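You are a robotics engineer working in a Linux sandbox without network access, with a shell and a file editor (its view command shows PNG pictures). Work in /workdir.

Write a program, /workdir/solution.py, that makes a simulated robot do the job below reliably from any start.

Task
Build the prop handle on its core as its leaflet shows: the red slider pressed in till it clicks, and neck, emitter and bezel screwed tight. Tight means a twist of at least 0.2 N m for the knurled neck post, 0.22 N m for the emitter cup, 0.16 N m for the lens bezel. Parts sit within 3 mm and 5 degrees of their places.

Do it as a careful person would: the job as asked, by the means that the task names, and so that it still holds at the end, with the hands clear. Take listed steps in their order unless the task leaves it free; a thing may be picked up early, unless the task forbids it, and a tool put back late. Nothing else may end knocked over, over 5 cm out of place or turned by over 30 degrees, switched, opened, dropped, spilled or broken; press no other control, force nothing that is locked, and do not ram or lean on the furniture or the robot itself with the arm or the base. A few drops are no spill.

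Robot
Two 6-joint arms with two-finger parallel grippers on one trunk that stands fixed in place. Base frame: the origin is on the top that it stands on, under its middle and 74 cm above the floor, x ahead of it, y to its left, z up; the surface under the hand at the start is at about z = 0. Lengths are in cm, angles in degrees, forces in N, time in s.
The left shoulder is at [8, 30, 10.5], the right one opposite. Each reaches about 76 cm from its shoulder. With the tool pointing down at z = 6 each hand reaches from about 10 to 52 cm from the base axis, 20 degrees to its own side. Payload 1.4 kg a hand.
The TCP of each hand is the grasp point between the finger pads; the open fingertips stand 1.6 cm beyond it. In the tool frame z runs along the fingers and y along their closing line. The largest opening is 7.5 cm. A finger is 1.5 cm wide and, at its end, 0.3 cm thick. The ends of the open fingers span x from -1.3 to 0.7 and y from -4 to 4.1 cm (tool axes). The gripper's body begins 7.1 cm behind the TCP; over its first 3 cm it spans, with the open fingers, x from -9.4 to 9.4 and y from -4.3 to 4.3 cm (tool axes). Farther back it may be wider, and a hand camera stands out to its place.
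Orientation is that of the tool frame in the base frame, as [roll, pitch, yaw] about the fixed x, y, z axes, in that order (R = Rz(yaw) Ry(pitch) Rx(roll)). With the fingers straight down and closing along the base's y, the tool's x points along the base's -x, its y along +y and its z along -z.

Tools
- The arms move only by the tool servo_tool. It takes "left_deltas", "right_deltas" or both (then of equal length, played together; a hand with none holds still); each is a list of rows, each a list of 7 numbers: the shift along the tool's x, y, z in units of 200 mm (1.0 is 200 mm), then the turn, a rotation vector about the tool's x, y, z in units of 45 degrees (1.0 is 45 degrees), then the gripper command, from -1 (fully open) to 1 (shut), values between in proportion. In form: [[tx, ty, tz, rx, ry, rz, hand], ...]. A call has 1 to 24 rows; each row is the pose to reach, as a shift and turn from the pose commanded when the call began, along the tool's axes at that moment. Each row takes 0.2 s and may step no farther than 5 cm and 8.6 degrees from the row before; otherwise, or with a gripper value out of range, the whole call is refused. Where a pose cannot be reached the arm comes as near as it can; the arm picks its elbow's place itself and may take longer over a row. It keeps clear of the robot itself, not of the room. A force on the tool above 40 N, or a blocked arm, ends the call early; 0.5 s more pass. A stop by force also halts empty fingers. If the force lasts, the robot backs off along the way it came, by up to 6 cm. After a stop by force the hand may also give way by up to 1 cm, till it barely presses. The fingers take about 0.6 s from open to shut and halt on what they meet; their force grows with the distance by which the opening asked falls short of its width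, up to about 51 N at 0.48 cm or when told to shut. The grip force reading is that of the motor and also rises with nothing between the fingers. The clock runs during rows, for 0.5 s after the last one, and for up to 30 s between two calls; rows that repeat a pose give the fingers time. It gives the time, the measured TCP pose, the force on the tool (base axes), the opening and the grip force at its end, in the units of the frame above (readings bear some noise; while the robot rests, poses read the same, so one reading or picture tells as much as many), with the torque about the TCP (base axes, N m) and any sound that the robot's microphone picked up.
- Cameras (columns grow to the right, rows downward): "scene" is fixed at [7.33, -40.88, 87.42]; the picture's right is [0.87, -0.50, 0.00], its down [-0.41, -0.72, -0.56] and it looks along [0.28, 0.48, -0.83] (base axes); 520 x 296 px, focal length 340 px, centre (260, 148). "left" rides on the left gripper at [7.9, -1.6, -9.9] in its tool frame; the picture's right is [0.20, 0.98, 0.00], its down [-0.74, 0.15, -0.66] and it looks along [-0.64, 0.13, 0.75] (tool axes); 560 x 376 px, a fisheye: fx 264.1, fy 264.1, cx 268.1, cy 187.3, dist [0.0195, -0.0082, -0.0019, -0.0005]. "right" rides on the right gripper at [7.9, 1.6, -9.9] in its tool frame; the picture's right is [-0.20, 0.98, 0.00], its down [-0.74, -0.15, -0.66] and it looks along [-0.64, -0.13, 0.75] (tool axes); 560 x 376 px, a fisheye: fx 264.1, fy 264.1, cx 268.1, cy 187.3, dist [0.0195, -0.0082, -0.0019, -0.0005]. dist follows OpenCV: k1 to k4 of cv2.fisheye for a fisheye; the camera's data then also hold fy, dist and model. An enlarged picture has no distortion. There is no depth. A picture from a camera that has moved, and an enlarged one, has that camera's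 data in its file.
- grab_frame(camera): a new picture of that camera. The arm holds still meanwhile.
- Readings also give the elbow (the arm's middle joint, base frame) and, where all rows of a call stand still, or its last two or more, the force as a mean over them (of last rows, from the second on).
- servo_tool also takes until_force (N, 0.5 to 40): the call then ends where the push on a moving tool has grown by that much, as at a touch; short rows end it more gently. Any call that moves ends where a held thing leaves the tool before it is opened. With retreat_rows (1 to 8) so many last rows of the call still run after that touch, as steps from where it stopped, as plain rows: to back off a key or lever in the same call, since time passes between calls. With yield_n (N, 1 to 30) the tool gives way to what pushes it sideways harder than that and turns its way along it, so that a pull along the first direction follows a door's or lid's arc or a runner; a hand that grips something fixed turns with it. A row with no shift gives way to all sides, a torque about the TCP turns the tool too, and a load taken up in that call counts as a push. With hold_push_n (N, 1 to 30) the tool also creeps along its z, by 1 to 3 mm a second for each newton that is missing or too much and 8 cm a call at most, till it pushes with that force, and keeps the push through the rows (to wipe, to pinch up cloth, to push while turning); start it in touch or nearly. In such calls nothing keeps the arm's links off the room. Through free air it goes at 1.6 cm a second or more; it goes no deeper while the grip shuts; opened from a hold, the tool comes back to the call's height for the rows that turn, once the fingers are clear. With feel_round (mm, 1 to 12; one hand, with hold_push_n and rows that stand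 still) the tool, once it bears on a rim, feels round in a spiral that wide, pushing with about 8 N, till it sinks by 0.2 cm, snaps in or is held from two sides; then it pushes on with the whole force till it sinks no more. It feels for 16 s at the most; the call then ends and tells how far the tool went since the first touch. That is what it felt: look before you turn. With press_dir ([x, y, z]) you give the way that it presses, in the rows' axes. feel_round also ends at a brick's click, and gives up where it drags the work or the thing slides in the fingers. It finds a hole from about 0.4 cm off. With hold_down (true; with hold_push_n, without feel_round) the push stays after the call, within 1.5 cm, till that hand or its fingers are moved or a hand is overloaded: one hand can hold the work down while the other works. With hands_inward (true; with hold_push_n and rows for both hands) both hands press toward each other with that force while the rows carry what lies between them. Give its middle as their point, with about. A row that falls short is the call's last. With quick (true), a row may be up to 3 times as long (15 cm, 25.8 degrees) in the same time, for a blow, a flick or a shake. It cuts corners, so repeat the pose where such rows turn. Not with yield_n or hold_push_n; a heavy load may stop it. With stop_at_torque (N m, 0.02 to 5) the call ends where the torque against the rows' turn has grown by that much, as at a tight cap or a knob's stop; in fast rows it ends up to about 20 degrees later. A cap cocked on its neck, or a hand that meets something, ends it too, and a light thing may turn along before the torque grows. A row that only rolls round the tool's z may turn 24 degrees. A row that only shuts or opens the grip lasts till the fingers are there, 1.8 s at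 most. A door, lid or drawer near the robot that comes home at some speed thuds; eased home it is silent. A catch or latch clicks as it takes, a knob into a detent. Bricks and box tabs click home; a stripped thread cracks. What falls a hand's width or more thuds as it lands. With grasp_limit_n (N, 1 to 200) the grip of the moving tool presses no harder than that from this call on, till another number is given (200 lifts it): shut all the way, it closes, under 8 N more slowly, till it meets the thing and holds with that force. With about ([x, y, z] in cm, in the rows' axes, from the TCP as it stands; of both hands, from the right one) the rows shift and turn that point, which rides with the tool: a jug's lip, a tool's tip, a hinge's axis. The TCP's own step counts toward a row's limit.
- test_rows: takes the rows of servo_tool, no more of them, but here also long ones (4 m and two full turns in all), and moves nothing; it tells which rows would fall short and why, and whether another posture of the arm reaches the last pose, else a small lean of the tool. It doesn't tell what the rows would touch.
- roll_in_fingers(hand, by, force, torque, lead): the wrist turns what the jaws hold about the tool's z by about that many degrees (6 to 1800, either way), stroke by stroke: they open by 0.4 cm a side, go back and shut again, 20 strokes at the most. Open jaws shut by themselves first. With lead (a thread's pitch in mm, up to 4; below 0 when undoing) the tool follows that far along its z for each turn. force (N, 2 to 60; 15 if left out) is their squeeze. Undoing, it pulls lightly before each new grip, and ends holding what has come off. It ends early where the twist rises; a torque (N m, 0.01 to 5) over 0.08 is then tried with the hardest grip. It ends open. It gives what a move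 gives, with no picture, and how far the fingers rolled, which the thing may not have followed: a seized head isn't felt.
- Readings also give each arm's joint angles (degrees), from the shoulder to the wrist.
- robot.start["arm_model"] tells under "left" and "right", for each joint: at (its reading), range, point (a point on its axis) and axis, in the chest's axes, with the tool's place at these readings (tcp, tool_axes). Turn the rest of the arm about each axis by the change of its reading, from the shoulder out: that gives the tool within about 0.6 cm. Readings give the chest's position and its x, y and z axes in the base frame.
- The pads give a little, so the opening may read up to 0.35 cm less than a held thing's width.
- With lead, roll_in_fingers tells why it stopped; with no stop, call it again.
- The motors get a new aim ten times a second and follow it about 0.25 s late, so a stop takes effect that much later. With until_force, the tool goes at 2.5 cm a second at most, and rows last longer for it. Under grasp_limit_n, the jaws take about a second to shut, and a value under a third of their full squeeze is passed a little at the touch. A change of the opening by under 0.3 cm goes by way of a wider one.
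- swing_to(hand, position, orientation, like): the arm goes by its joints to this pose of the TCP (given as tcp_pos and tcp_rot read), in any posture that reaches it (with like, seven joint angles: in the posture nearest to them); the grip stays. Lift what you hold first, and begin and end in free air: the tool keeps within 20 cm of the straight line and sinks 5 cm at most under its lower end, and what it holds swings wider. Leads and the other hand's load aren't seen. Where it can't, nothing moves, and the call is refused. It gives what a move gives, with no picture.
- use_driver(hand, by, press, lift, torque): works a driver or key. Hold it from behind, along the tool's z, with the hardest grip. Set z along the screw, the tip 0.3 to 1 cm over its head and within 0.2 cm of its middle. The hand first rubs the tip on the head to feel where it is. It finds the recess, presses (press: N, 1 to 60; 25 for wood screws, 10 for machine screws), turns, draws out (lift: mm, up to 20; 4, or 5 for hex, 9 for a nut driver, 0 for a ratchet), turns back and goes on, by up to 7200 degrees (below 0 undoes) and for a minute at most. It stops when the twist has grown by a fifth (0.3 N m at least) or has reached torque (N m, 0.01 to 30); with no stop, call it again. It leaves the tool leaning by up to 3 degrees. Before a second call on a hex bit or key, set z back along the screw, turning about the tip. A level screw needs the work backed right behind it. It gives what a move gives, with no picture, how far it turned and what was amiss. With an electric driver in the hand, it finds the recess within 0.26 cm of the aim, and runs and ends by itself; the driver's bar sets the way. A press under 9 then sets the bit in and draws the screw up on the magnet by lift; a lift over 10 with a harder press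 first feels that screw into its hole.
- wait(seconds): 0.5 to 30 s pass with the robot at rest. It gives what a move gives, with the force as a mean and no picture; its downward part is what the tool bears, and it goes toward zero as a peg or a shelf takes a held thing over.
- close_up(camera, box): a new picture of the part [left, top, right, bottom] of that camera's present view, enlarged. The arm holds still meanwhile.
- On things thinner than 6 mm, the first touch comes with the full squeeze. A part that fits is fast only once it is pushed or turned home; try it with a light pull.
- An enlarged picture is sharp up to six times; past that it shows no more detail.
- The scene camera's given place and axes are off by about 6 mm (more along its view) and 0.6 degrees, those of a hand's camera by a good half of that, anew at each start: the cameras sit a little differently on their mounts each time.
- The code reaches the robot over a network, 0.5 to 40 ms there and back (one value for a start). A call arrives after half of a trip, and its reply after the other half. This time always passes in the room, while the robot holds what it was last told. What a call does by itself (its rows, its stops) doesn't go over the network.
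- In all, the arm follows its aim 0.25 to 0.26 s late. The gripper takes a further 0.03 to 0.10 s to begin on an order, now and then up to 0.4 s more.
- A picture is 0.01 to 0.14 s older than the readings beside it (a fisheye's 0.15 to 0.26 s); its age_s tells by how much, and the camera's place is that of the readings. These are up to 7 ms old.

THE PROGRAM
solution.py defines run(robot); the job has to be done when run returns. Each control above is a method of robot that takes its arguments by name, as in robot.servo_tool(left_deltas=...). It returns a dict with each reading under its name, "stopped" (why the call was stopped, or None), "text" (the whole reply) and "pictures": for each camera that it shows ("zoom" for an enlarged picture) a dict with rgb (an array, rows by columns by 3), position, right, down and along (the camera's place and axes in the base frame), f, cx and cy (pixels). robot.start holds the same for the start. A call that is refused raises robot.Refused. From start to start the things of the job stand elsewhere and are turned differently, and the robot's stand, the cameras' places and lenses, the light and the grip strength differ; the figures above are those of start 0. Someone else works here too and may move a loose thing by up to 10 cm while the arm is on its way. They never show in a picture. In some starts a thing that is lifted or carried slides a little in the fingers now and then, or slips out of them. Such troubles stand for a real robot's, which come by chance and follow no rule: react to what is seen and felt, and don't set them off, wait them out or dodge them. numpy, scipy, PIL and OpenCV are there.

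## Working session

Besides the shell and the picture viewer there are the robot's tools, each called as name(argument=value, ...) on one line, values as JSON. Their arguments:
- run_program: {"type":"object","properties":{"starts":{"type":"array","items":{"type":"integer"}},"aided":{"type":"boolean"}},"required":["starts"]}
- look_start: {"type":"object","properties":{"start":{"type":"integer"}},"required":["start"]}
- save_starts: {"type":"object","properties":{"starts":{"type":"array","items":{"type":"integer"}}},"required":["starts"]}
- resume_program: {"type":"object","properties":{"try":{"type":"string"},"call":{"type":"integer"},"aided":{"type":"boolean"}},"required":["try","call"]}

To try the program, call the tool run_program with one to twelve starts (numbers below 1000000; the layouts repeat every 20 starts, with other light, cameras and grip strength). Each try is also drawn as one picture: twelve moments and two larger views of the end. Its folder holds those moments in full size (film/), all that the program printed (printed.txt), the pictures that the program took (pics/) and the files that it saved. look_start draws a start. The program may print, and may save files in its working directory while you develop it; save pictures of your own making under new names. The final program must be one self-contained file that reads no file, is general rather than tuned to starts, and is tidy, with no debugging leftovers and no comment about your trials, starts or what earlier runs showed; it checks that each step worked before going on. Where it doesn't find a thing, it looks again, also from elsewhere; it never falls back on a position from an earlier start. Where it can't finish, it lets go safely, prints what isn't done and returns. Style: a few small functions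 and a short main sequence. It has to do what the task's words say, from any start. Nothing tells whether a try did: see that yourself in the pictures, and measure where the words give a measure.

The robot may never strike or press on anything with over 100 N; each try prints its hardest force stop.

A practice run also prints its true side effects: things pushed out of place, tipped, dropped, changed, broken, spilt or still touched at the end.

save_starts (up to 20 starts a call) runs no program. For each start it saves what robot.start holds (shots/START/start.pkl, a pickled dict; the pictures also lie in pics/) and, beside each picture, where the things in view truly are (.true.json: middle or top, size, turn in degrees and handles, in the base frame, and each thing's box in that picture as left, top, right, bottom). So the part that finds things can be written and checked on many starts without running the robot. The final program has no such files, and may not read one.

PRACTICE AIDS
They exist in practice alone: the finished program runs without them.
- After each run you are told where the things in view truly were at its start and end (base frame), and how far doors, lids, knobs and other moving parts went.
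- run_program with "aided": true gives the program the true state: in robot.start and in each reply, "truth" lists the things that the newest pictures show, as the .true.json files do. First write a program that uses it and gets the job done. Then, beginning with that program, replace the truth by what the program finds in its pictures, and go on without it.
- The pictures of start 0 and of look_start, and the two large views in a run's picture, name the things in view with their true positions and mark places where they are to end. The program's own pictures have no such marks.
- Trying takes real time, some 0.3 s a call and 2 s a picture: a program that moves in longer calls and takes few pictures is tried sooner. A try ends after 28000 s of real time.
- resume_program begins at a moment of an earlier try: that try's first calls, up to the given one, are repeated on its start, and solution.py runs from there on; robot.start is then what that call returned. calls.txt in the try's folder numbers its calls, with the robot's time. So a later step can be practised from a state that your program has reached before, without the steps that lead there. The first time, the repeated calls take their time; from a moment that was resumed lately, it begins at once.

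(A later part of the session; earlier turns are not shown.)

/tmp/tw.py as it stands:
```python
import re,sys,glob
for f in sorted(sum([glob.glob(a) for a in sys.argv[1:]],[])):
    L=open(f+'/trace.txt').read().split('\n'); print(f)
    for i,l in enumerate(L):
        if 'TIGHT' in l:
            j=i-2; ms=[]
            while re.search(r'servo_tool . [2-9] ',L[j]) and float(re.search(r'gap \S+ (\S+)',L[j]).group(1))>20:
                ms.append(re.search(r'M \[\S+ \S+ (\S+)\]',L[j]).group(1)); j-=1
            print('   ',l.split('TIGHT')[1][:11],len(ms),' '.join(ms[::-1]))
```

run_program(starts=[102,114,116,117,118,119])

```text
start 102: the program ran to its end; ended at 1756 s after 1023 calls; force stops 0; side effects: none; picture: runs/042_start102/film.png
truly, at the start (base frame, cm): belt ring middle [29.3, 4.1, 2.3], turned -90.0 degrees; ribbed collar middle [37.1, 20.0, 2.5], turned -90.0 degrees; leather grip ring middle [21.5, 12.5, 2.8], turned -90.0 degrees; brass spacer middle [29.3, 27.5, 2.3], turned -90.0 degrees; leather grip ring middle [37.1, 5.0, 2.8], turned -90.0 degrees; brass spacer middle [21.5, 20.0, 2.3], turned -90.0 degrees; leather grip ring middle [29.3, 12.5, 2.8], turned -90.0 degrees; brass spacer middle [21.5, 5.0, 2.3], turned -90.0 degrees; leather grip ring middle [37.1, 12.5, 2.8], turned -90.0 degrees; switch housing middle [28.6, 20.0, 4.1], turned -90.0 degrees; copper ring middle [21.5, -32.6, 2.4], turned -90.0 degrees; small cooling fin middle [21.5, -17.0, 2.5], turned -90.0 degrees; medium cooling fin middle [37.1, -32.6, 2.5], turned -90.0 degrees; large cooling fin middle [29.3, -17.0, 2.5], turned -90.0 degrees; lamp module middle [12.3, -0.2, 1.2], turned -103.0 degrees; green lens middle [18.6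, -8.5, 2.2], turned 99.0 degrees
truly, at the end (base frame, cm): belt ring middle [28.5, -6.9, 3.8], turned -89.0 degrees; ribbed collar middle [28.5, -6.0, 4.6], turned -131.0 degrees; leather grip ring middle [28.5, -6.0, 5.9], turned -108.0 degrees; brass spacer middle [28.5, -6.0, 6.9], turned -167.0 degrees; leather grip ring middle [28.5, -6.0, 8.0], turned -95.0 degrees; brass spacer middle [28.5, -6.0, 9.0], turned -168.0 degrees; leather grip ring middle [28.5, -6.0, 10.1], turned -131.0 degrees; brass spacer middle [28.5, -6.0, 11.1], turned -97.0 degrees; leather grip ring middle [28.5, -6.0, 12.2], turned -136.0 degrees; switch housing middle [27.8, -6.0, 15.1], turned -89.0 degrees; copper ring middle [28.4, -6.0, 17.5], turned -135.0 degrees; medium cooling fin middle [28.4, -6.0, 21.2], turned -35.0 degrees; large cooling fin middle [28.4, -6.0, 22.2], turned -71.0 degrees; green lens middle [28.5, -6.0, 27.2], turned 67.0 degrees; switch slider middle [26.0, -6.0, 17.0], turned -88.0 degrees; knurled neck post middle [28.5, -6.0, 20.8], turned -92.0 degrees
Mishap: the left arm was stopped on its way: stopped in row 11 (left hand): the held thing left the tool; the commanded pose is now the measured one.
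Mishap: the left arm was stopped on its way: out of reach.
The handle is built.

start 114: the program ran to its end; ended at 1593 s after 893 calls; force stops 0; side effects: none; picture: runs/042_start114/film.png
truly, at the start (base frame, cm): belt ring middle [34.3, 14.1, 2.3], turned -90.0 degrees; ribbed collar middle [42.1, 30.0, 2.5], turned -90.0 degrees; leather grip ring middle [26.5, 22.5, 2.8], turned -90.0 degrees; brass spacer middle [34.3, 37.5, 2.3], turned -90.0 degrees; leather grip ring middle [42.1, 15.0, 2.8], turned -90.0 degrees; brass spacer middle [26.5, 30.0, 2.3], turned -90.0 degrees; leather grip ring middle [34.3, 22.5, 2.8], turned -90.0 degrees; brass spacer middle [26.5, 15.0, 2.3], turned -90.0 degrees; leather grip ring middle [42.1, 22.5, 2.8], turned -90.0 degrees; switch housing middle [33.6, 30.0, 4.1], turned -90.0 degrees; copper ring middle [26.5, -22.6, 2.4], turned -90.0 degrees; small cooling fin middle [26.5, -7.0, 2.5], turned -90.0 degrees; medium cooling fin middle [42.1, -22.6, 2.5], turned -90.0 degrees; large cooling fin middle [34.3, -7.0, 2.5], turned -90.0 degrees; lamp module middle [40.7, 6.4, 2.4], turned -151.0 degrees; green lens middle [43.3, -32.7, 2.2], turned -43.0 degrees
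truly, at the end (base frame, cm): belt ring middle [33.5, 3.1, 3.8], turned -89.0 degrees; ribbed collar middle [33.5, 4.1, 4.6], turned -118.0 degrees; leather grip ring middle [33.5, 4.1, 5.9], turned -154.0 degrees; brass spacer middle [33.5, 4.1, 6.9], turned -154.0 degrees; leather grip ring middle [33.5, 4.1, 8.0], turned -118.0 degrees; brass spacer middle [33.5, 4.0, 9.0], turned -82.0 degrees; leather grip ring middle [33.5, 4.0, 10.1], turned -118.0 degrees; brass spacer middle [33.5, 4.0, 11.1], turned -85.0 degrees; leather grip ring middle [33.4, 4.0, 12.2], turned -123.0 degrees; switch housing middle [32.7, 4.0, 15.1], turned -90.0 degrees; copper ring middle [33.5, 4.0, 17.5], turned -59.0 degrees; small cooling fin middle [33.4, 4.0, 20.2], turned -102.0 degrees; medium cooling fin middle [33.5, 4.0, 21.2], turned -67.0 degrees; large cooling fin middle [33.5, 4.0, 22.2], turned -103.0 degrees; lamp module middle [33.5, 4.0, 25.6], turned -142.0 degrees; green lens middle [33.5, 4.1, 27.2], turned 24.0 degrees
The handle is built.

start 116: the program ran to its end; ended at 1868 s after 936 calls; force stops 0; side effects: none; picture: runs/042_start116/film.png
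truly, at the start (base frame, cm): belt ring middle [34.3, 9.1, 2.3], turned -90.0 degrees; ribbed collar middle [42.1, 25.0, 2.5], turned -90.0 degrees; leather grip ring middle [26.5, 17.5, 2.8], turned -90.0 degrees; brass spacer middle [34.3, 32.5, 2.3], turned -90.0 degrees; leather grip ring middle [42.1, 10.0, 2.8], turned -90.0 degrees; brass spacer middle [26.5, 25.0, 2.3], turned -90.0 degrees; leather grip ring middle [34.3, 17.5, 2.8], turned -90.0 degrees; brass spacer middle [26.5, 10.0, 2.3], turned -90.0 degrees; leather grip ring middle [42.1, 17.5, 2.8], turned -90.0 degrees; switch housing middle [33.6, 25.0, 4.1], turned -90.0 degrees; copper ring middle [26.5, -27.6, 2.4], turned -90.0 degrees; small cooling fin middle [26.5, -12.0, 2.5], turned -90.0 degrees; medium cooling fin middle [42.1, -27.6, 2.5], turned -90.0 degrees; large cooling fin middle [34.3, -12.0, 2.5], turned -90.0 degrees; green lens middle [33.4, -41.7, 2.2], turned 163.0 degrees; switch slider middle [42.1, -12.0, 3.0], turned -90.0 degrees
truly, at the end (base frame, cm): belt ring middle [33.5, -1.9, 3.8], turned -90.0 degrees; ribbed collar middle [33.5, -1.0, 4.6], turned -123.0 degrees; leather grip ring middle [33.5, -1.0, 5.9], turned -123.0 degrees; brass spacer middle [33.5, -1.0, 6.9], turned -118.0 degrees; leather grip ring middle [33.5, -1.0, 8.0], turned -118.0 degrees; brass spacer middle [33.5, -1.0, 9.0], turned -87.0 degrees; leather grip ring middle [33.5, -1.0, 10.1], turned -123.0 degrees; brass spacer middle [33.5, -1.0, 11.1], turned -89.0 degrees; leather grip ring middle [33.5, -1.0, 12.2], turned -127.0 degrees; switch housing middle [32.7, -1.0, 15.1], turned -89.0 degrees; copper ring middle [33.5, -1.0, 17.5], turned -137.0 degrees; small cooling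 fin middle [33.5, -1.0, 20.2], turned -105.0 degrees; medium cooling fin middle [33.4, -1.0, 21.2], turned -69.0 degrees; large cooling fin middle [33.4, -1.0, 22.2], turned -69.0 degrees; lamp module middle [33.5, -1.0, 25.6], turned 40.0 degrees; green lens middle [33.6, -1.0, 27.2], turned -136.0 degrees
Mishap: the belt ring does not sit on the stack as it should.
Mishap: the brass spacer has slipped from the fingers.
Mishap: the fingers have missed the bezel.
Mishap: the bezel is not where it was.
The handle is built.

start 117: the program ran to its end; ended at 1659 s after 953 calls; force stops 0; side effects: none; picture: runs/042_start117/film.png
truly, at the start (base frame, cm): belt ring middle [34.3, 14.1, 2.3], turned -90.0 degrees; ribbed collar middle [42.1, 30.0, 2.5], turned -90.0 degrees; leather grip ring middle [26.5, 22.5, 2.8], turned -90.0 degrees; brass spacer middle [34.3, 37.5, 2.3], turned -90.0 degrees; leather grip ring middle [42.1, 15.0, 2.8], turned -90.0 degrees; brass spacer middle [26.5, 30.0, 2.3], turned -90.0 degrees; leather grip ring middle [34.3, 22.5, 2.8], turned -90.0 degrees; brass spacer middle [26.5, 15.0, 2.3], turned -90.0 degrees; leather grip ring middle [42.1, 22.5, 2.8], turned -90.0 degrees; switch housing middle [33.6, 30.0, 4.1], turned -90.0 degrees; copper ring middle [26.5, -22.6, 2.4], turned -90.0 degrees; small cooling fin middle [26.5, -7.0, 2.5], turned -90.0 degrees; medium cooling fin middle [42.1, -22.6, 2.5], turned -90.0 degrees; large cooling fin middle [34.3, -7.0, 2.5], turned -90.0 degrees; lamp module middle [28.3, 3.2, 2.4], turned 163.0 degrees; green lens middle [49.6, -7.1, 2.2], turned 4.0 degrees
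truly, at the end (base frame, cm): belt ring middle [33.5, 3.1, 3.8], turned -88.0 degrees; ribbed collar middle [33.5, 4.0, 4.6], turned -119.0 degrees; leather grip ring middle [33.5, 4.0, 5.9], turned -147.0 degrees; brass spacer middle [33.5, 4.0, 6.9], turned -154.0 degrees; leather grip ring middle [33.5, 4.0, 8.0], turned -118.0 degrees; brass spacer middle [33.5, 4.0, 9.0], turned -83.0 degrees; leather grip ring middle [33.5, 4.0, 10.1], turned -118.0 degrees; brass spacer middle [33.5, 4.0, 11.1], turned -84.0 degrees; leather grip ring middle [33.5, 4.0, 12.2], turned -124.0 degrees; switch housing middle [32.7, 4.0, 15.1], turned -90.0 degrees; copper ring middle [33.4, 4.0, 17.5], turned -159.0 degrees; medium cooling fin middle [33.5, 4.0, 21.2], turned -64.0 degrees; large cooling fin middle [33.5, 4.0, 22.2], turned -101.0 degrees; green lens middle [33.5, 4.1, 27.2], turned 31.0 degrees; switch slider middle [31.0, 4.0, 17.0], turned -90.0 degrees; emitter cup middle [33.5, 4.0, 24.2], turned -105.0 degrees
Mishap: the copper ring has slipped from the fingers.
The handle is built.

start 118: the program ran to its end; ended at 1637 s after 946 calls; force stops 0; side effects: none; picture: runs/042_start118/film.png
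truly, at the start (base frame, cm): belt ring middle [34.3, 19.1, 2.3], turned -90.0 degrees; ribbed collar middle [42.1, 35.0, 2.5], turned -90.0 degrees; leather grip ring middle [26.5, 27.5, 2.8], turned -90.0 degrees; brass spacer middle [34.3, 42.5, 2.3], turned -90.0 degrees; leather grip ring middle [42.1, 20.0, 2.8], turned -90.0 degrees; brass spacer middle [26.5, 35.0, 2.3], turned -90.0 degrees; leather grip ring middle [34.3, 27.5, 2.8], turned -90.0 degrees; brass spacer middle [26.5, 20.0, 2.3], turned -90.0 degrees; leather grip ring middle [42.1, 27.5, 2.8], turned -90.0 degrees; switch housing middle [33.6, 35.0, 4.1], turned -90.0 degrees; copper ring middle [26.5, -17.6, 2.4], turned -90.0 degrees; small cooling fin middle [26.5, -2.0, 2.5], turned -90.0 degrees; medium cooling fin middle [42.1, -17.6, 2.5], turned -90.0 degrees; large cooling fin middle [34.3, -2.0, 2.5], turned -90.0 degrees; lamp module middle [19.2, 10.0, 1.2], turned 118.0 degrees; green lens middle [46.5, 3.1, 2.2], turned -178.0 degrees
truly, at the end (base frame, cm): belt ring middle [33.5, 8.1, 3.8], turned -87.0 degrees; ribbed collar middle [33.5, 9.0, 4.6], turned -147.0 degrees; leather grip ring middle [33.5, 9.0, 5.9], turned -75.0 degrees; brass spacer middle [33.5, 9.0, 6.9], turned -147.0 degrees; leather grip ring middle [33.5, 9.0, 8.0], turned -111.0 degrees; brass spacer middle [33.5, 9.0, 9.0], turned -147.0 degrees; leather grip ring middle [33.5, 9.0, 10.1], turned -111.0 degrees; leather grip ring middle [33.5, 9.0, 12.2], turned -114.0 degrees; switch housing middle [32.7, 9.0, 15.1], turned -89.0 degrees; copper ring middle [33.4, 9.0, 17.5], turned -84.0 degrees; medium cooling fin middle [33.4, 9.0, 21.2], turned -61.0 degrees; large cooling fin middle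 [33.4, 9.0, 22.2], turned -98.0 degrees; green lens middle [33.5, 9.0, 27.2], turned -159.0 degrees; switch slider middle [31.0, 8.9, 17.0], turned -89.0 degrees; knurled neck post middle [33.5, 9.0, 20.8], turned -82.0 degrees; emitter cup middle [33.5, 9.0, 24.2], turned -102.0 degrees
Mishap: the fingers have missed the neck.
Mishap: the fingers met something at the lamp.
The handle is built.

start 119: the program ran to its end; ended at 1721 s after 979 calls; force stops 0; side effects: none; picture: runs/042_start119/film.png
truly, at the start (base frame, cm): belt ring middle [34.3, 9.1, 2.3], turned -90.0 degrees; ribbed collar middle [42.1, 25.0, 2.5], turned -90.0 degrees; leather grip ring middle [26.5, 17.5, 2.8], turned -90.0 degrees; brass spacer middle [34.3, 32.5, 2.3], turned -90.0 degrees; leather grip ring middle [42.1, 10.0, 2.8], turned -90.0 degrees; brass spacer middle [26.5, 25.0, 2.3], turned -90.0 degrees; leather grip ring middle [34.3, 17.5, 2.8], turned -90.0 degrees; brass spacer middle [26.5, 10.0, 2.3], turned -90.0 degrees; leather grip ring middle [42.1, 17.5, 2.8], turned -90.0 degrees; switch housing middle [33.6, 25.0, 4.1], turned -90.0 degrees; copper ring middle [26.5, -27.6, 2.4], turned -90.0 degrees; small cooling fin middle [26.5, -12.0, 2.5], turned -90.0 degrees; medium cooling fin middle [42.1, -27.6, 2.5], turned -90.0 degrees; large cooling fin middle [34.3, -12.0, 2.5], turned -90.0 degrees; lamp module middle [48.1, -25.2, 2.4], turned -55.0 degrees; green lens middle [44.7, -34.8, 2.2], turned 42.0 degrees
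truly, at the end (base frame, cm): belt ring middle [33.6, -1.9, 3.8], turned -88.0 degrees; ribbed collar middle [33.5, -1.0, 4.6], turned -123.0 degrees; leather grip ring middle [33.5, -1.0, 5.9], turned -124.0 degrees; brass spacer middle [33.5, -1.0, 6.9], turned -160.0 degrees; leather grip ring middle [33.5, -1.0, 8.0], turned -124.0 degrees; brass spacer middle [33.5, -1.0, 9.0], turned -87.0 degrees; leather grip ring middle [33.5, -1.0, 10.1], turned -123.0 degrees; brass spacer middle [33.5, -1.0, 11.1], turned -89.0 degrees; leather grip ring middle [33.5, -1.0, 12.2], turned -126.0 degrees; switch housing middle [32.8, -1.0, 15.1], turned -90.0 degrees; copper ring middle [33.5, -1.0, 17.5], turned -138.0 degrees; small cooling fin middle [33.5, -1.0, 20.2], turned -107.0 degrees; medium cooling fin middle [33.5, -1.0, 21.2], turned -72.0 degrees; large cooling fin middle [33.5, -1.0, 22.2], turned -71.0 degrees; lamp module middle [33.5, -1.0, 25.6], turned -30.0 degrees; green lens middle [33.5, -1.0, 27.2], turned 113.0 degrees
Mishap: the belt ring does not sit on the stack as it should.
The handle is built.
```

```bash
cd /workdir; ls runs/042_start102 runs/042_start102/film; for s in 102 114 116 117 118 119; do echo == $s; grep -n "SAY\|END" runs/042_start$s/trace.txt; done; python3 /tmp/tw.py 'runs/042_*'
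```

```text
runs/042_start102:
calls.txt
ck
film
film.png
fits
pics
printed.txt
rec
solution.py
trace.txt

runs/042_start102/film:
00_0s.png
01_57s.png
02_106s.png
03_204s.png
04_295s.png
05_457s.png
06_631s.png
07_924s.png
08_1085s.png
09_1339s.png
10_1576s.png
11_1756s.png
== 102
313:[129] SAY Mishap: the left arm was stopped on its way: stopped in row 11 (left hand): the held thing left the tool; the commanded pose is now the measured one.
1491:[916] SAY Mishap: the left arm was stopped on its way: out of reach.
1609:[1019] SAY The handle is built.
1615:[1023] END 1756.4 cpu 261 wall 3081
== 114
1444:[888] SAY The handle is built.
1451:[893] END 1592.8 cpu 240 wall 2938
== 116
597:[76] SAY Mishap: the belt ring does not sit on the stack as it should.
842:[160] SAY Mishap: the brass spacer has slipped from the fingers.
1855:[818] SAY Mishap: the fingers have missed the bezel.
1865:[823] SAY Mishap: the bezel is not where it was.
1992:[932] SAY The handle is built.
1998:[936] END 1867.6 cpu 376 wall 3071
== 117
827:[395] SAY Mishap: the copper ring has slipped from the fingers.
1527:[949] SAY The handle is built.
1533:[953] END 1659.4 cpu 270 wall 2944
== 118
839:[402] SAY Mishap: the fingers have missed the neck.
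1300:[772] SAY Mishap: the fingers met something at the lamp.
1517:[942] SAY The handle is built.
1523:[946] END 1637.4 cpu 247 wall 3008
== 119
615:[90] SAY Mishap: the belt ring does not sit on the stack as it should.
2034:[975] SAY The handle is built.
2040:[979] END 1720.6 cpu 309 wall 3123
runs/042_start102
     True 0.360 7 0.12 0.13 0.21 0.22 0.33 0.36 0.44
     True 0.407 9 0.11 0.18 0.23 0.23 0.27 0.33 0.36 0.43 0.49
     True 0.316 7 0.18 0.21 0.24 0.21 0.21 0.42 0.49
runs/042_start114
     True 0.370 7 0.09 0.11 0.12 0.18 0.24 0.34 0.42
     True 0.402 9 0.15 0.2 0.24 0.29 0.33 0.38 0.39 0.41 0.53
     True 0.306 6 0.01 0.17 0.21 0.22 0.35 0.46
runs/042_start116
     True 0.365 8 0.13 0.13 0.2 0.22 0.26 0.3 0.39 0.44
     True 0.392 8 0.17 0.17 0.21 0.27 0.31 0.34 0.39 0.41
     True 0.316 6 0.03 0.2 0.19 0.21 0.41 0.42
runs/042_start117
     True 0.365 8 0.14 0.11 0.15 0.17 0.26 0.32 0.4 0.39
     True 0.412 9 0.14 0.15 0.23 0.27 0.28 0.32 0.36 0.42 0.44
     True 0.306 5 0.04 0.23 0.23 0.31 0.39
runs/042_start118
     True 0.370 7 0.11 0.17 0.22 0.23 0.32 0.37 0.49
     True 0.397 8 0.12 0.2 0.18 0.25 0.33 0.32 0.41 0.45
     True 0.316 7 0.16 0.21 0.18 0.23 0.21 0.3 0.34
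runs/042_start119
     True 0.370 8 0.11 0.14 0.21 0.22 0.3 0.32 0.37 0.46
     True 0.402 9 0.14 0.19 0.22 0.26 0.33 0.34 0.34 0.4 0.49
     True 0.306 8 0.15 0.2 0.11 0.19 0.23 0.22 0.31 0.38
```

View /workdir/runs/042_start102/film.png

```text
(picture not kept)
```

```bash
cd /workdir; echo ---102; sed -n 1478,1500p runs/042_start102/trace.txt | cut -c1-330; echo ---118 neck; sed -n 822,850p runs/042_start118/trace.txt | cut -c1-300; echo ---118 lamp; sed -n 1280,1322p runs/042_start118/trace.txt | cut -c1-300
```

```text
---102
[911] servo_tool r 7  t 1529.3 p [25.04, -9.17, 30.86] F [0.7, 0.0, 0.2] M [0.03, 0.0, 0.05] gap 3.71 0.2 |  
[912] fit 515 20 bodies s=0.65 x=[-0.25 -0.12  0.18] [-0.06 -0.13  0.09] cpu 0.6
[912] fit 516 lens s=0.60 x=[ 0.1   0.03 -0.06] [-0.14  0.3  -0.01] cpu 0.1
[912] SEAT lens -85.7 
[912] MOUNT bezel 1529.3 cpu 244 wall 2619
[912] CHOOSE bezel left heading -76 lean 45 cpu 0.3
[913] servo_tool r 24  t 1536.0 p [26.96, -30.39, 18.62] F [0.4, 0.5, -0.3] M [0.0, 0.0, -0.04] gap 3.71 0.0 |  
[914] servo_tool r 3  t 1537.2 p [25.77, -32.55, 16.84] F [-0.1, 0.3, -0.4] M [0.0, -0.01, -0.02] gap 3.71 0.0 |  
[914] TRAVEL right [ 26. -32.  17.] 0 cpu 0.2
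[914] PICK bezel left [ 12.91 -19.92   1.35] tilt 0 heading -76 slant 45 lean 45
[915] servo_tool r 11  t 1540.0 p [24.22, -42.71, 17.04] F [0.8, -1.0, 0.8] M [-0.01, 0.03, 0.04] gap 3.71 0.1 |  
[915] TRAVEL right [ 24. -42.  17.] -35 cpu 0.1
[916] servo_tool l 24  t 1545.5 p [13.57, -18.99, 7.46] F [0.3, 0.3, 0.0] M [0.02, 0.03, 0.03] gap 5.86 0.0 |  left hand out of reach, approached as far as the arm can: row 24 (row 24: the arm would meet the robot's body; short by 0.7 cm and 1.0 degrees)
[916] SAY Mishap: the left arm was stopped on its way: out of reach.
[916] CHOOSE bezel left heading -112 lean 45 cpu 0.4
[916] PICK bezel left [ 12.91 -19.92   1.35] tilt 0 heading -112 slant 45 lean 45
[917] servo_tool r 1  t 1546.7 p [24.25, -42.6, 16.9] F [-0.3, -0.1, -1.8] M [-0.02, 0.05, 0.0] gap 3.71 0.0 |  
[917] TRAVEL right [ 24. -42.  17.] -35 cpu 0.0
[918] servo_tool l 14  t 1550.2 p [13.51, -19.37, 6.92] F [-1.2, 1.5, 0.3] M [0.01, -0.04, 0.02] gap 5.86 0.1 |  
[918] TRAVEL left [ 13.2  -19.2    6.68] -112 cpu 0.1
[919] fit 517 22 bodies s=0.85 x=[ 0.17 -0.1  -0.05] [-0.04 -0.18  0.13] cpu 0.3
[920] RECOGNISE bezel [ 12.91 -19.92   1.35] (array([ 13.09, -19.93,   1.35]), 0) cpu 6.8
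[921] servo_tool l 3  t 1558.6 p [13.86, -19.45, 4.22] F [0.9, 0.7, 0.4] M [0.01, -0.02, 0.03] gap 5.86 0.2 |  
---118 neck
[391] fit 396 copper ring s=0.72 x=[-0.01  0.04  0.01] [-0.14 -0.23 -0.  ] cpu 0.1
[391] SEAT copper ring 15.2 
[391] MOUNT neck 688.4 cpu 153 wall 954
[391] CHOOSE neck right heading 18 lean 40 cpu 0.3
[391] PICK neck right [34.67 -9.4   4.9 ] tilt 0 heading 18 slant 40 lean 40
[392] servo_tool r 24  t 696.1 p [34.22, -10.6, 8.74] F [1.1, 1.4, 0.3] M [-0.03, 0.01, -0.04] gap 4.25 0.0 |  
[393] servo_tool r 3  t 697.2 p [34.22, -10.61, 8.73] F [-0.6, 0.9, 0.8] M [-0.01, 0.01, -0.04] gap 4.25 0.1 |  
[393] TRAVEL right [34.   -9.62  8.69] 18 cpu 1.5
[394] fit 397 22 bodies s=0.65 x=[-0.04  0.02  0.04] [-0.02  0.05 -0.01] cpu 0.8
[395] fit 398 neck s=0.75 x=[-0.07  0.01  0.07] [-0.12  0.04 -0.  ] cpu 0.2
[396] servo_tool r 3  t 699.5 p [34.64, -10.42, 5.95] F [-0.6, -1.0, 0.6] M [-0.03, -0.01, -0.01] gap 4.25 0.0 |  
[397] servo_tool r 4 {'until_force': 8} t 700.8 p [34.63, -10.46, 4.55] F [-0.4, 0.2, -0.2] M [0.01, 0.01, 0.02] gap 4.25 0.2 |  
[398] servo_tool r 2  t 701.7 p [34.61, -10.42, 4.5] F [-0.7, -0.7, 0.4] M [-0.01, -0.03, 0.04] gap 4.25 0.1 |  
[399] servo_tool r 1 {'grasp_limit_n': 200} t 702.6 p [34.61, -10.41, 4.51] F [-0.4, -1.0, 0.3] M [0.0, -0.02, 0.02] gap 2.58 49.8 |  
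[400] servo_tool r 3  t 703.7 p [34.61, -10.4, 6.11] F [-0.7, -1.2, 0.3] M [0.06, 0.01, -0.01] gap 0.93 0.0 |  
[401] servo_tool r 1  t 704.6 p [34.66, -10.46, 6.14] F [0.2, 0.0, -0.3] M [0.0, 0.01, -0.03] gap 4.21 0.1 |  
[402] servo_tool r 2  t 705.5 p [34.63, -10.5, 8.55] F [0.8, -0.8, -1.7] M [0.01, -0.02, 0.0] gap 4.21 0.0 |  
[402] SAY Mishap: the fingers have missed the neck.
[402] CHOOSE neck right heading 18 lean 40 cpu 0.3
[403] servo_tool l 12  t 709.0 p [25.64, 31.16, 16.5] F [1.1, -0.2, 0.9] M [0.0, 0.04, 0.03] gap 7.48 0.1 |  
[403] TRAVEL left [26. 32. 17.] 0 cpu 0.1
[403] PICK neck right [34.75 -9.36  4.9 ] tilt 0 heading 18 slant 40 lean 40
[404] servo_tool r 4  t 710.3 p [34.67, -10.46, 8.6] F [-0.2, -0.3, 0.4] M [-0.02, 0.0, 0.01] gap 4.21 0.1 |  
[404] TRAVEL right [34.08 -9.58  8.69] 18 cpu 0.0
[405] fit 399 22 bodies s=0.64 x=[-0.11  0.05 -0.04] [-0.07  0.2   0.11] cpu 0.8
[406] fit 400 neck s=0.77 x=[-0.17  0.05 -0.04] [-0.15  0.08  0.  ] cpu 0.2
[407] servo_tool r 3  t 712.5 p [34.23, -10.4, 5.94] F [0.7, 0.3, 0.6] M [0.01, -0.01, 0.0] gap 4.21 0.0 |  
[408] servo_tool r 4 {'until_force': 8} t 713.8 p [34.29, -10.39, 4.64] F [-0.4, -0.3, 0.9] M [0.0, 0.04, 0.0] gap 4.21 0.1 |  
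[409] servo_tool r 2  t 714.7 p [34.2, -10.36, 4.58] F [0.2, 0.9, 0.7] M [-0.02, 0.0, 0.01] gap 4.21 0.1 |  
---118 lamp
[760] TIGHT True 0.397
[761] servo_tool r 1  t 1295.6 p [34.34, 8.08, 25.44] F [0.5, -0.4, 0.0] M [0.0, -0.01, 0.0] gap 5.29 0.0 |  
[762] servo_tool r 7  t 1297.5 p [32.45, 4.16, 27.63] F [0.3, 1.1, 0.7] M [0.01, 0.02, -0.02] gap 5.29 0.1 |  
[763] fit 465 18 bodies s=0.61 x=[ 0.02  0.08 -0.09] [ 0.06 -0.09  0.04] cpu 0.6
[763] fit 466 cup s=0.59 x=[-0.1  -0.23  0.11] [-0.38  0.29 -0.  ] cpu 0.2
[763] SEAT cup 72.8 
[763] MOUNT lamp 1297.5 cpu 200 wall 2379
[763] CHOOSE lamp left heading -60 lean 40 cpu 0.2
[764] servo_tool r 24  t 1304.1 p [31.43, -26.56, 20.4] F [-0.4, 0.1, -0.4] M [0.03, 0.0, -0.02] gap 5.29 0.0 |  
[765] servo_tool r 8  t 1306.2 p [25.8, -32.83, 16.6] F [0.4, 0.0, 1.2] M [0.02, -0.01, 0.0] gap 5.29 0.0 |  
[765] TRAVEL right [ 26. -32.  17.] 0 cpu 0.2
[765] PICK lamp left [19.65 10.66  1.15] tilt 0 heading -60 slant 40 lean 40
[766] servo_tool l 24  t 1312.3 p [19.39, 11.65, 6.13] F [1.6, 0.1, 1.2] M [-0.01, 0.0, 0.02] gap 4.25 0.1 |  
[767] servo_tool l 3  t 1313.4 p [19.38, 11.66, 6.12] F [0.8, -0.1, -0.2] M [0.0, -0.02, 0.0] gap 4.25 0.0 |  
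[767] TRAVEL left [19.31 11.27  6.85] -60 cpu 0.8
[768] fit 467 22 bodies s=0.51 x=[ 0.01 -0.05  0.06] [-0.13 -0.11 -0.08] cpu 0.5
[769] RECOGNISE lamp [19.65 10.66  1.15] (array([19.64, 10.32,  1.15]), 0) cpu 5.5
[770] servo_tool l 3  t 1320.5 p [19.26, 11.09, 3.32] F [0.4, -0.1, -0.3] M [0.01, 0.0, 0.0] gap 4.25 0.0 |  
[771] servo_tool l 4 {'until_force': 8} t 1321.7 p [19.27, 11.18, 2.89] F [0.3, 0.8, 8.3] M [0.96, 0.73, -0.17] gap 4.25 0.2 | stopped in row 3 (left hand): the force on the tool changed by as much as was asked (hand on the robot's body); the commanded pose now lies on the row's line, as far along a
[772] servo_tool l 1  t 1322.4 p [19.47, 11.21, 5.85] F [-0.2, 0.4, -0.9] M [-0.05, 0.01, 0.02] gap 4.25 0.1 |  
[772] SAY Mishap: the fingers met something at the lamp.
[772] CHOOSE lamp left heading -24 lean 40 cpu 0.2
[772] PICK lamp left [19.64 10.32  1.15] tilt 0 heading -24 slant 40 lean 40
[773] servo_tool l 13  t 1325.8 p [19.33, 11.09, 6.21] F [0.5, 0.7, -1.3] M [-0.01, -0.01, -0.01] gap 4.25 0.1 |  
[773] TRAVEL left [19.   10.61  6.84] -24 cpu 0.1
[774] fit 468 22 bodies s=0.53 x=[ 0.02 -0.01  0.05] [-0.16 -0.14 -0.03] cpu 0.5
[775] RECOGNISE lamp [19.64 10.32  1.15] (array([19.76, 10.29,  1.15]), 0) cpu 5.6
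[776] servo_tool l 3  t 1333.0 p [19.44, 11.07, 3.43] F [-0.8, 0.0, 0.8] M [-0.03, 0.02, 0.0] gap 4.25 0.1 |  
[777] servo_tool l 4 {'until_force': 8} t 1334.4 p [19.46, 11.27, 2.17] F [0.2, -0.9, 0.8] M [0.01, 0.03, 0.03] gap 4.25 0.1 |  
[778] servo_tool l 2  t 1335.3 p [19.46, 11.16, 2.11] F [-0.4, -0.8, 0.3] M [0.03, -0.01, 0.01] gap 4.25 0.0 |  
[779] servo_tool l 1 {'grasp_limit_n': 200} t 1336.2 p [19.43, 11.15, 2.13] F [-0.3, -0.3, -0.2] M [0.01, 0.01, -0.01] gap 2.57 50.3 |  
[780] servo_tool l 4  t 1337.5 p [19.39, 11.18, 3.95] F [1.1, 0.1, -0.8] M [-0.04, 0.04, -0.01] gap 2.57 49.8 |  
[781] servo_tool l 2  t 1338.4 p [19.51, 11.19, 7.93] F [0.7, -0.7, -1.4] M [0.01, -0.02, 0.03] gap 2.57 49.6 |  
[782] servo_tool l 24  t 1344.5 p [27.72, 7.53, 28.15] F [-0.9, 1.1, -1.9] M [0.02, -0.02, -0.01] gap 2.57 50.2 |  
[783] servo_tool l 10  t 1347.0 p [33.35, 10.2, 30.31] F [0.6, 0.1, 0.1] M [-0.03, 0.03, 0.03] gap 2.57 50.1 |  
[783] TRAVEL left [33.3   9.89 31.2 ] -36 cpu 0.8
[784] servo_tool r 24  t 1352.5 p [30.4, -11.13, 31.61] F [0.4, -0.4, -0.4] M [0.0, -0.01, -0.02] gap 7.47 0.2 |  
[785] servo_tool r 11  t 1355.2 p [26.3, -2.83, 35.72] F [0.0, 0.0, -0.3] M [-0.01, -0.01, 0.0] gap 7.47 0.1 |  
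[785] TRAVEL right [24.88 -1.26 35.86] 50 cpu 0.2
[786] servo_tool l 4  t 1356.5 p [33.39, 10.1, 28.36] F [0.4, -0.5, 0.4] M [0.01, -0.01, 0.0] gap 2.57 49.7 |  
[787] servo_tool l 2  t 1357.4 p [33.39, 10.1, 28.36] F [0.6, -1.1, 1.8] M [0.02, 0.01, -0.02] gap 2.57 50.2 |  
[788] fit 469 18 bodies s=0.66 x=[-0.23  0.1   0.07] [-0.16 -0.19 -0.02] cpu 0.5
[788] fit 470 lamp s=0.78 x=[ 0.22 -0.1  -0.01] [-0.12  0.35  0.02] cpu 0.2
```

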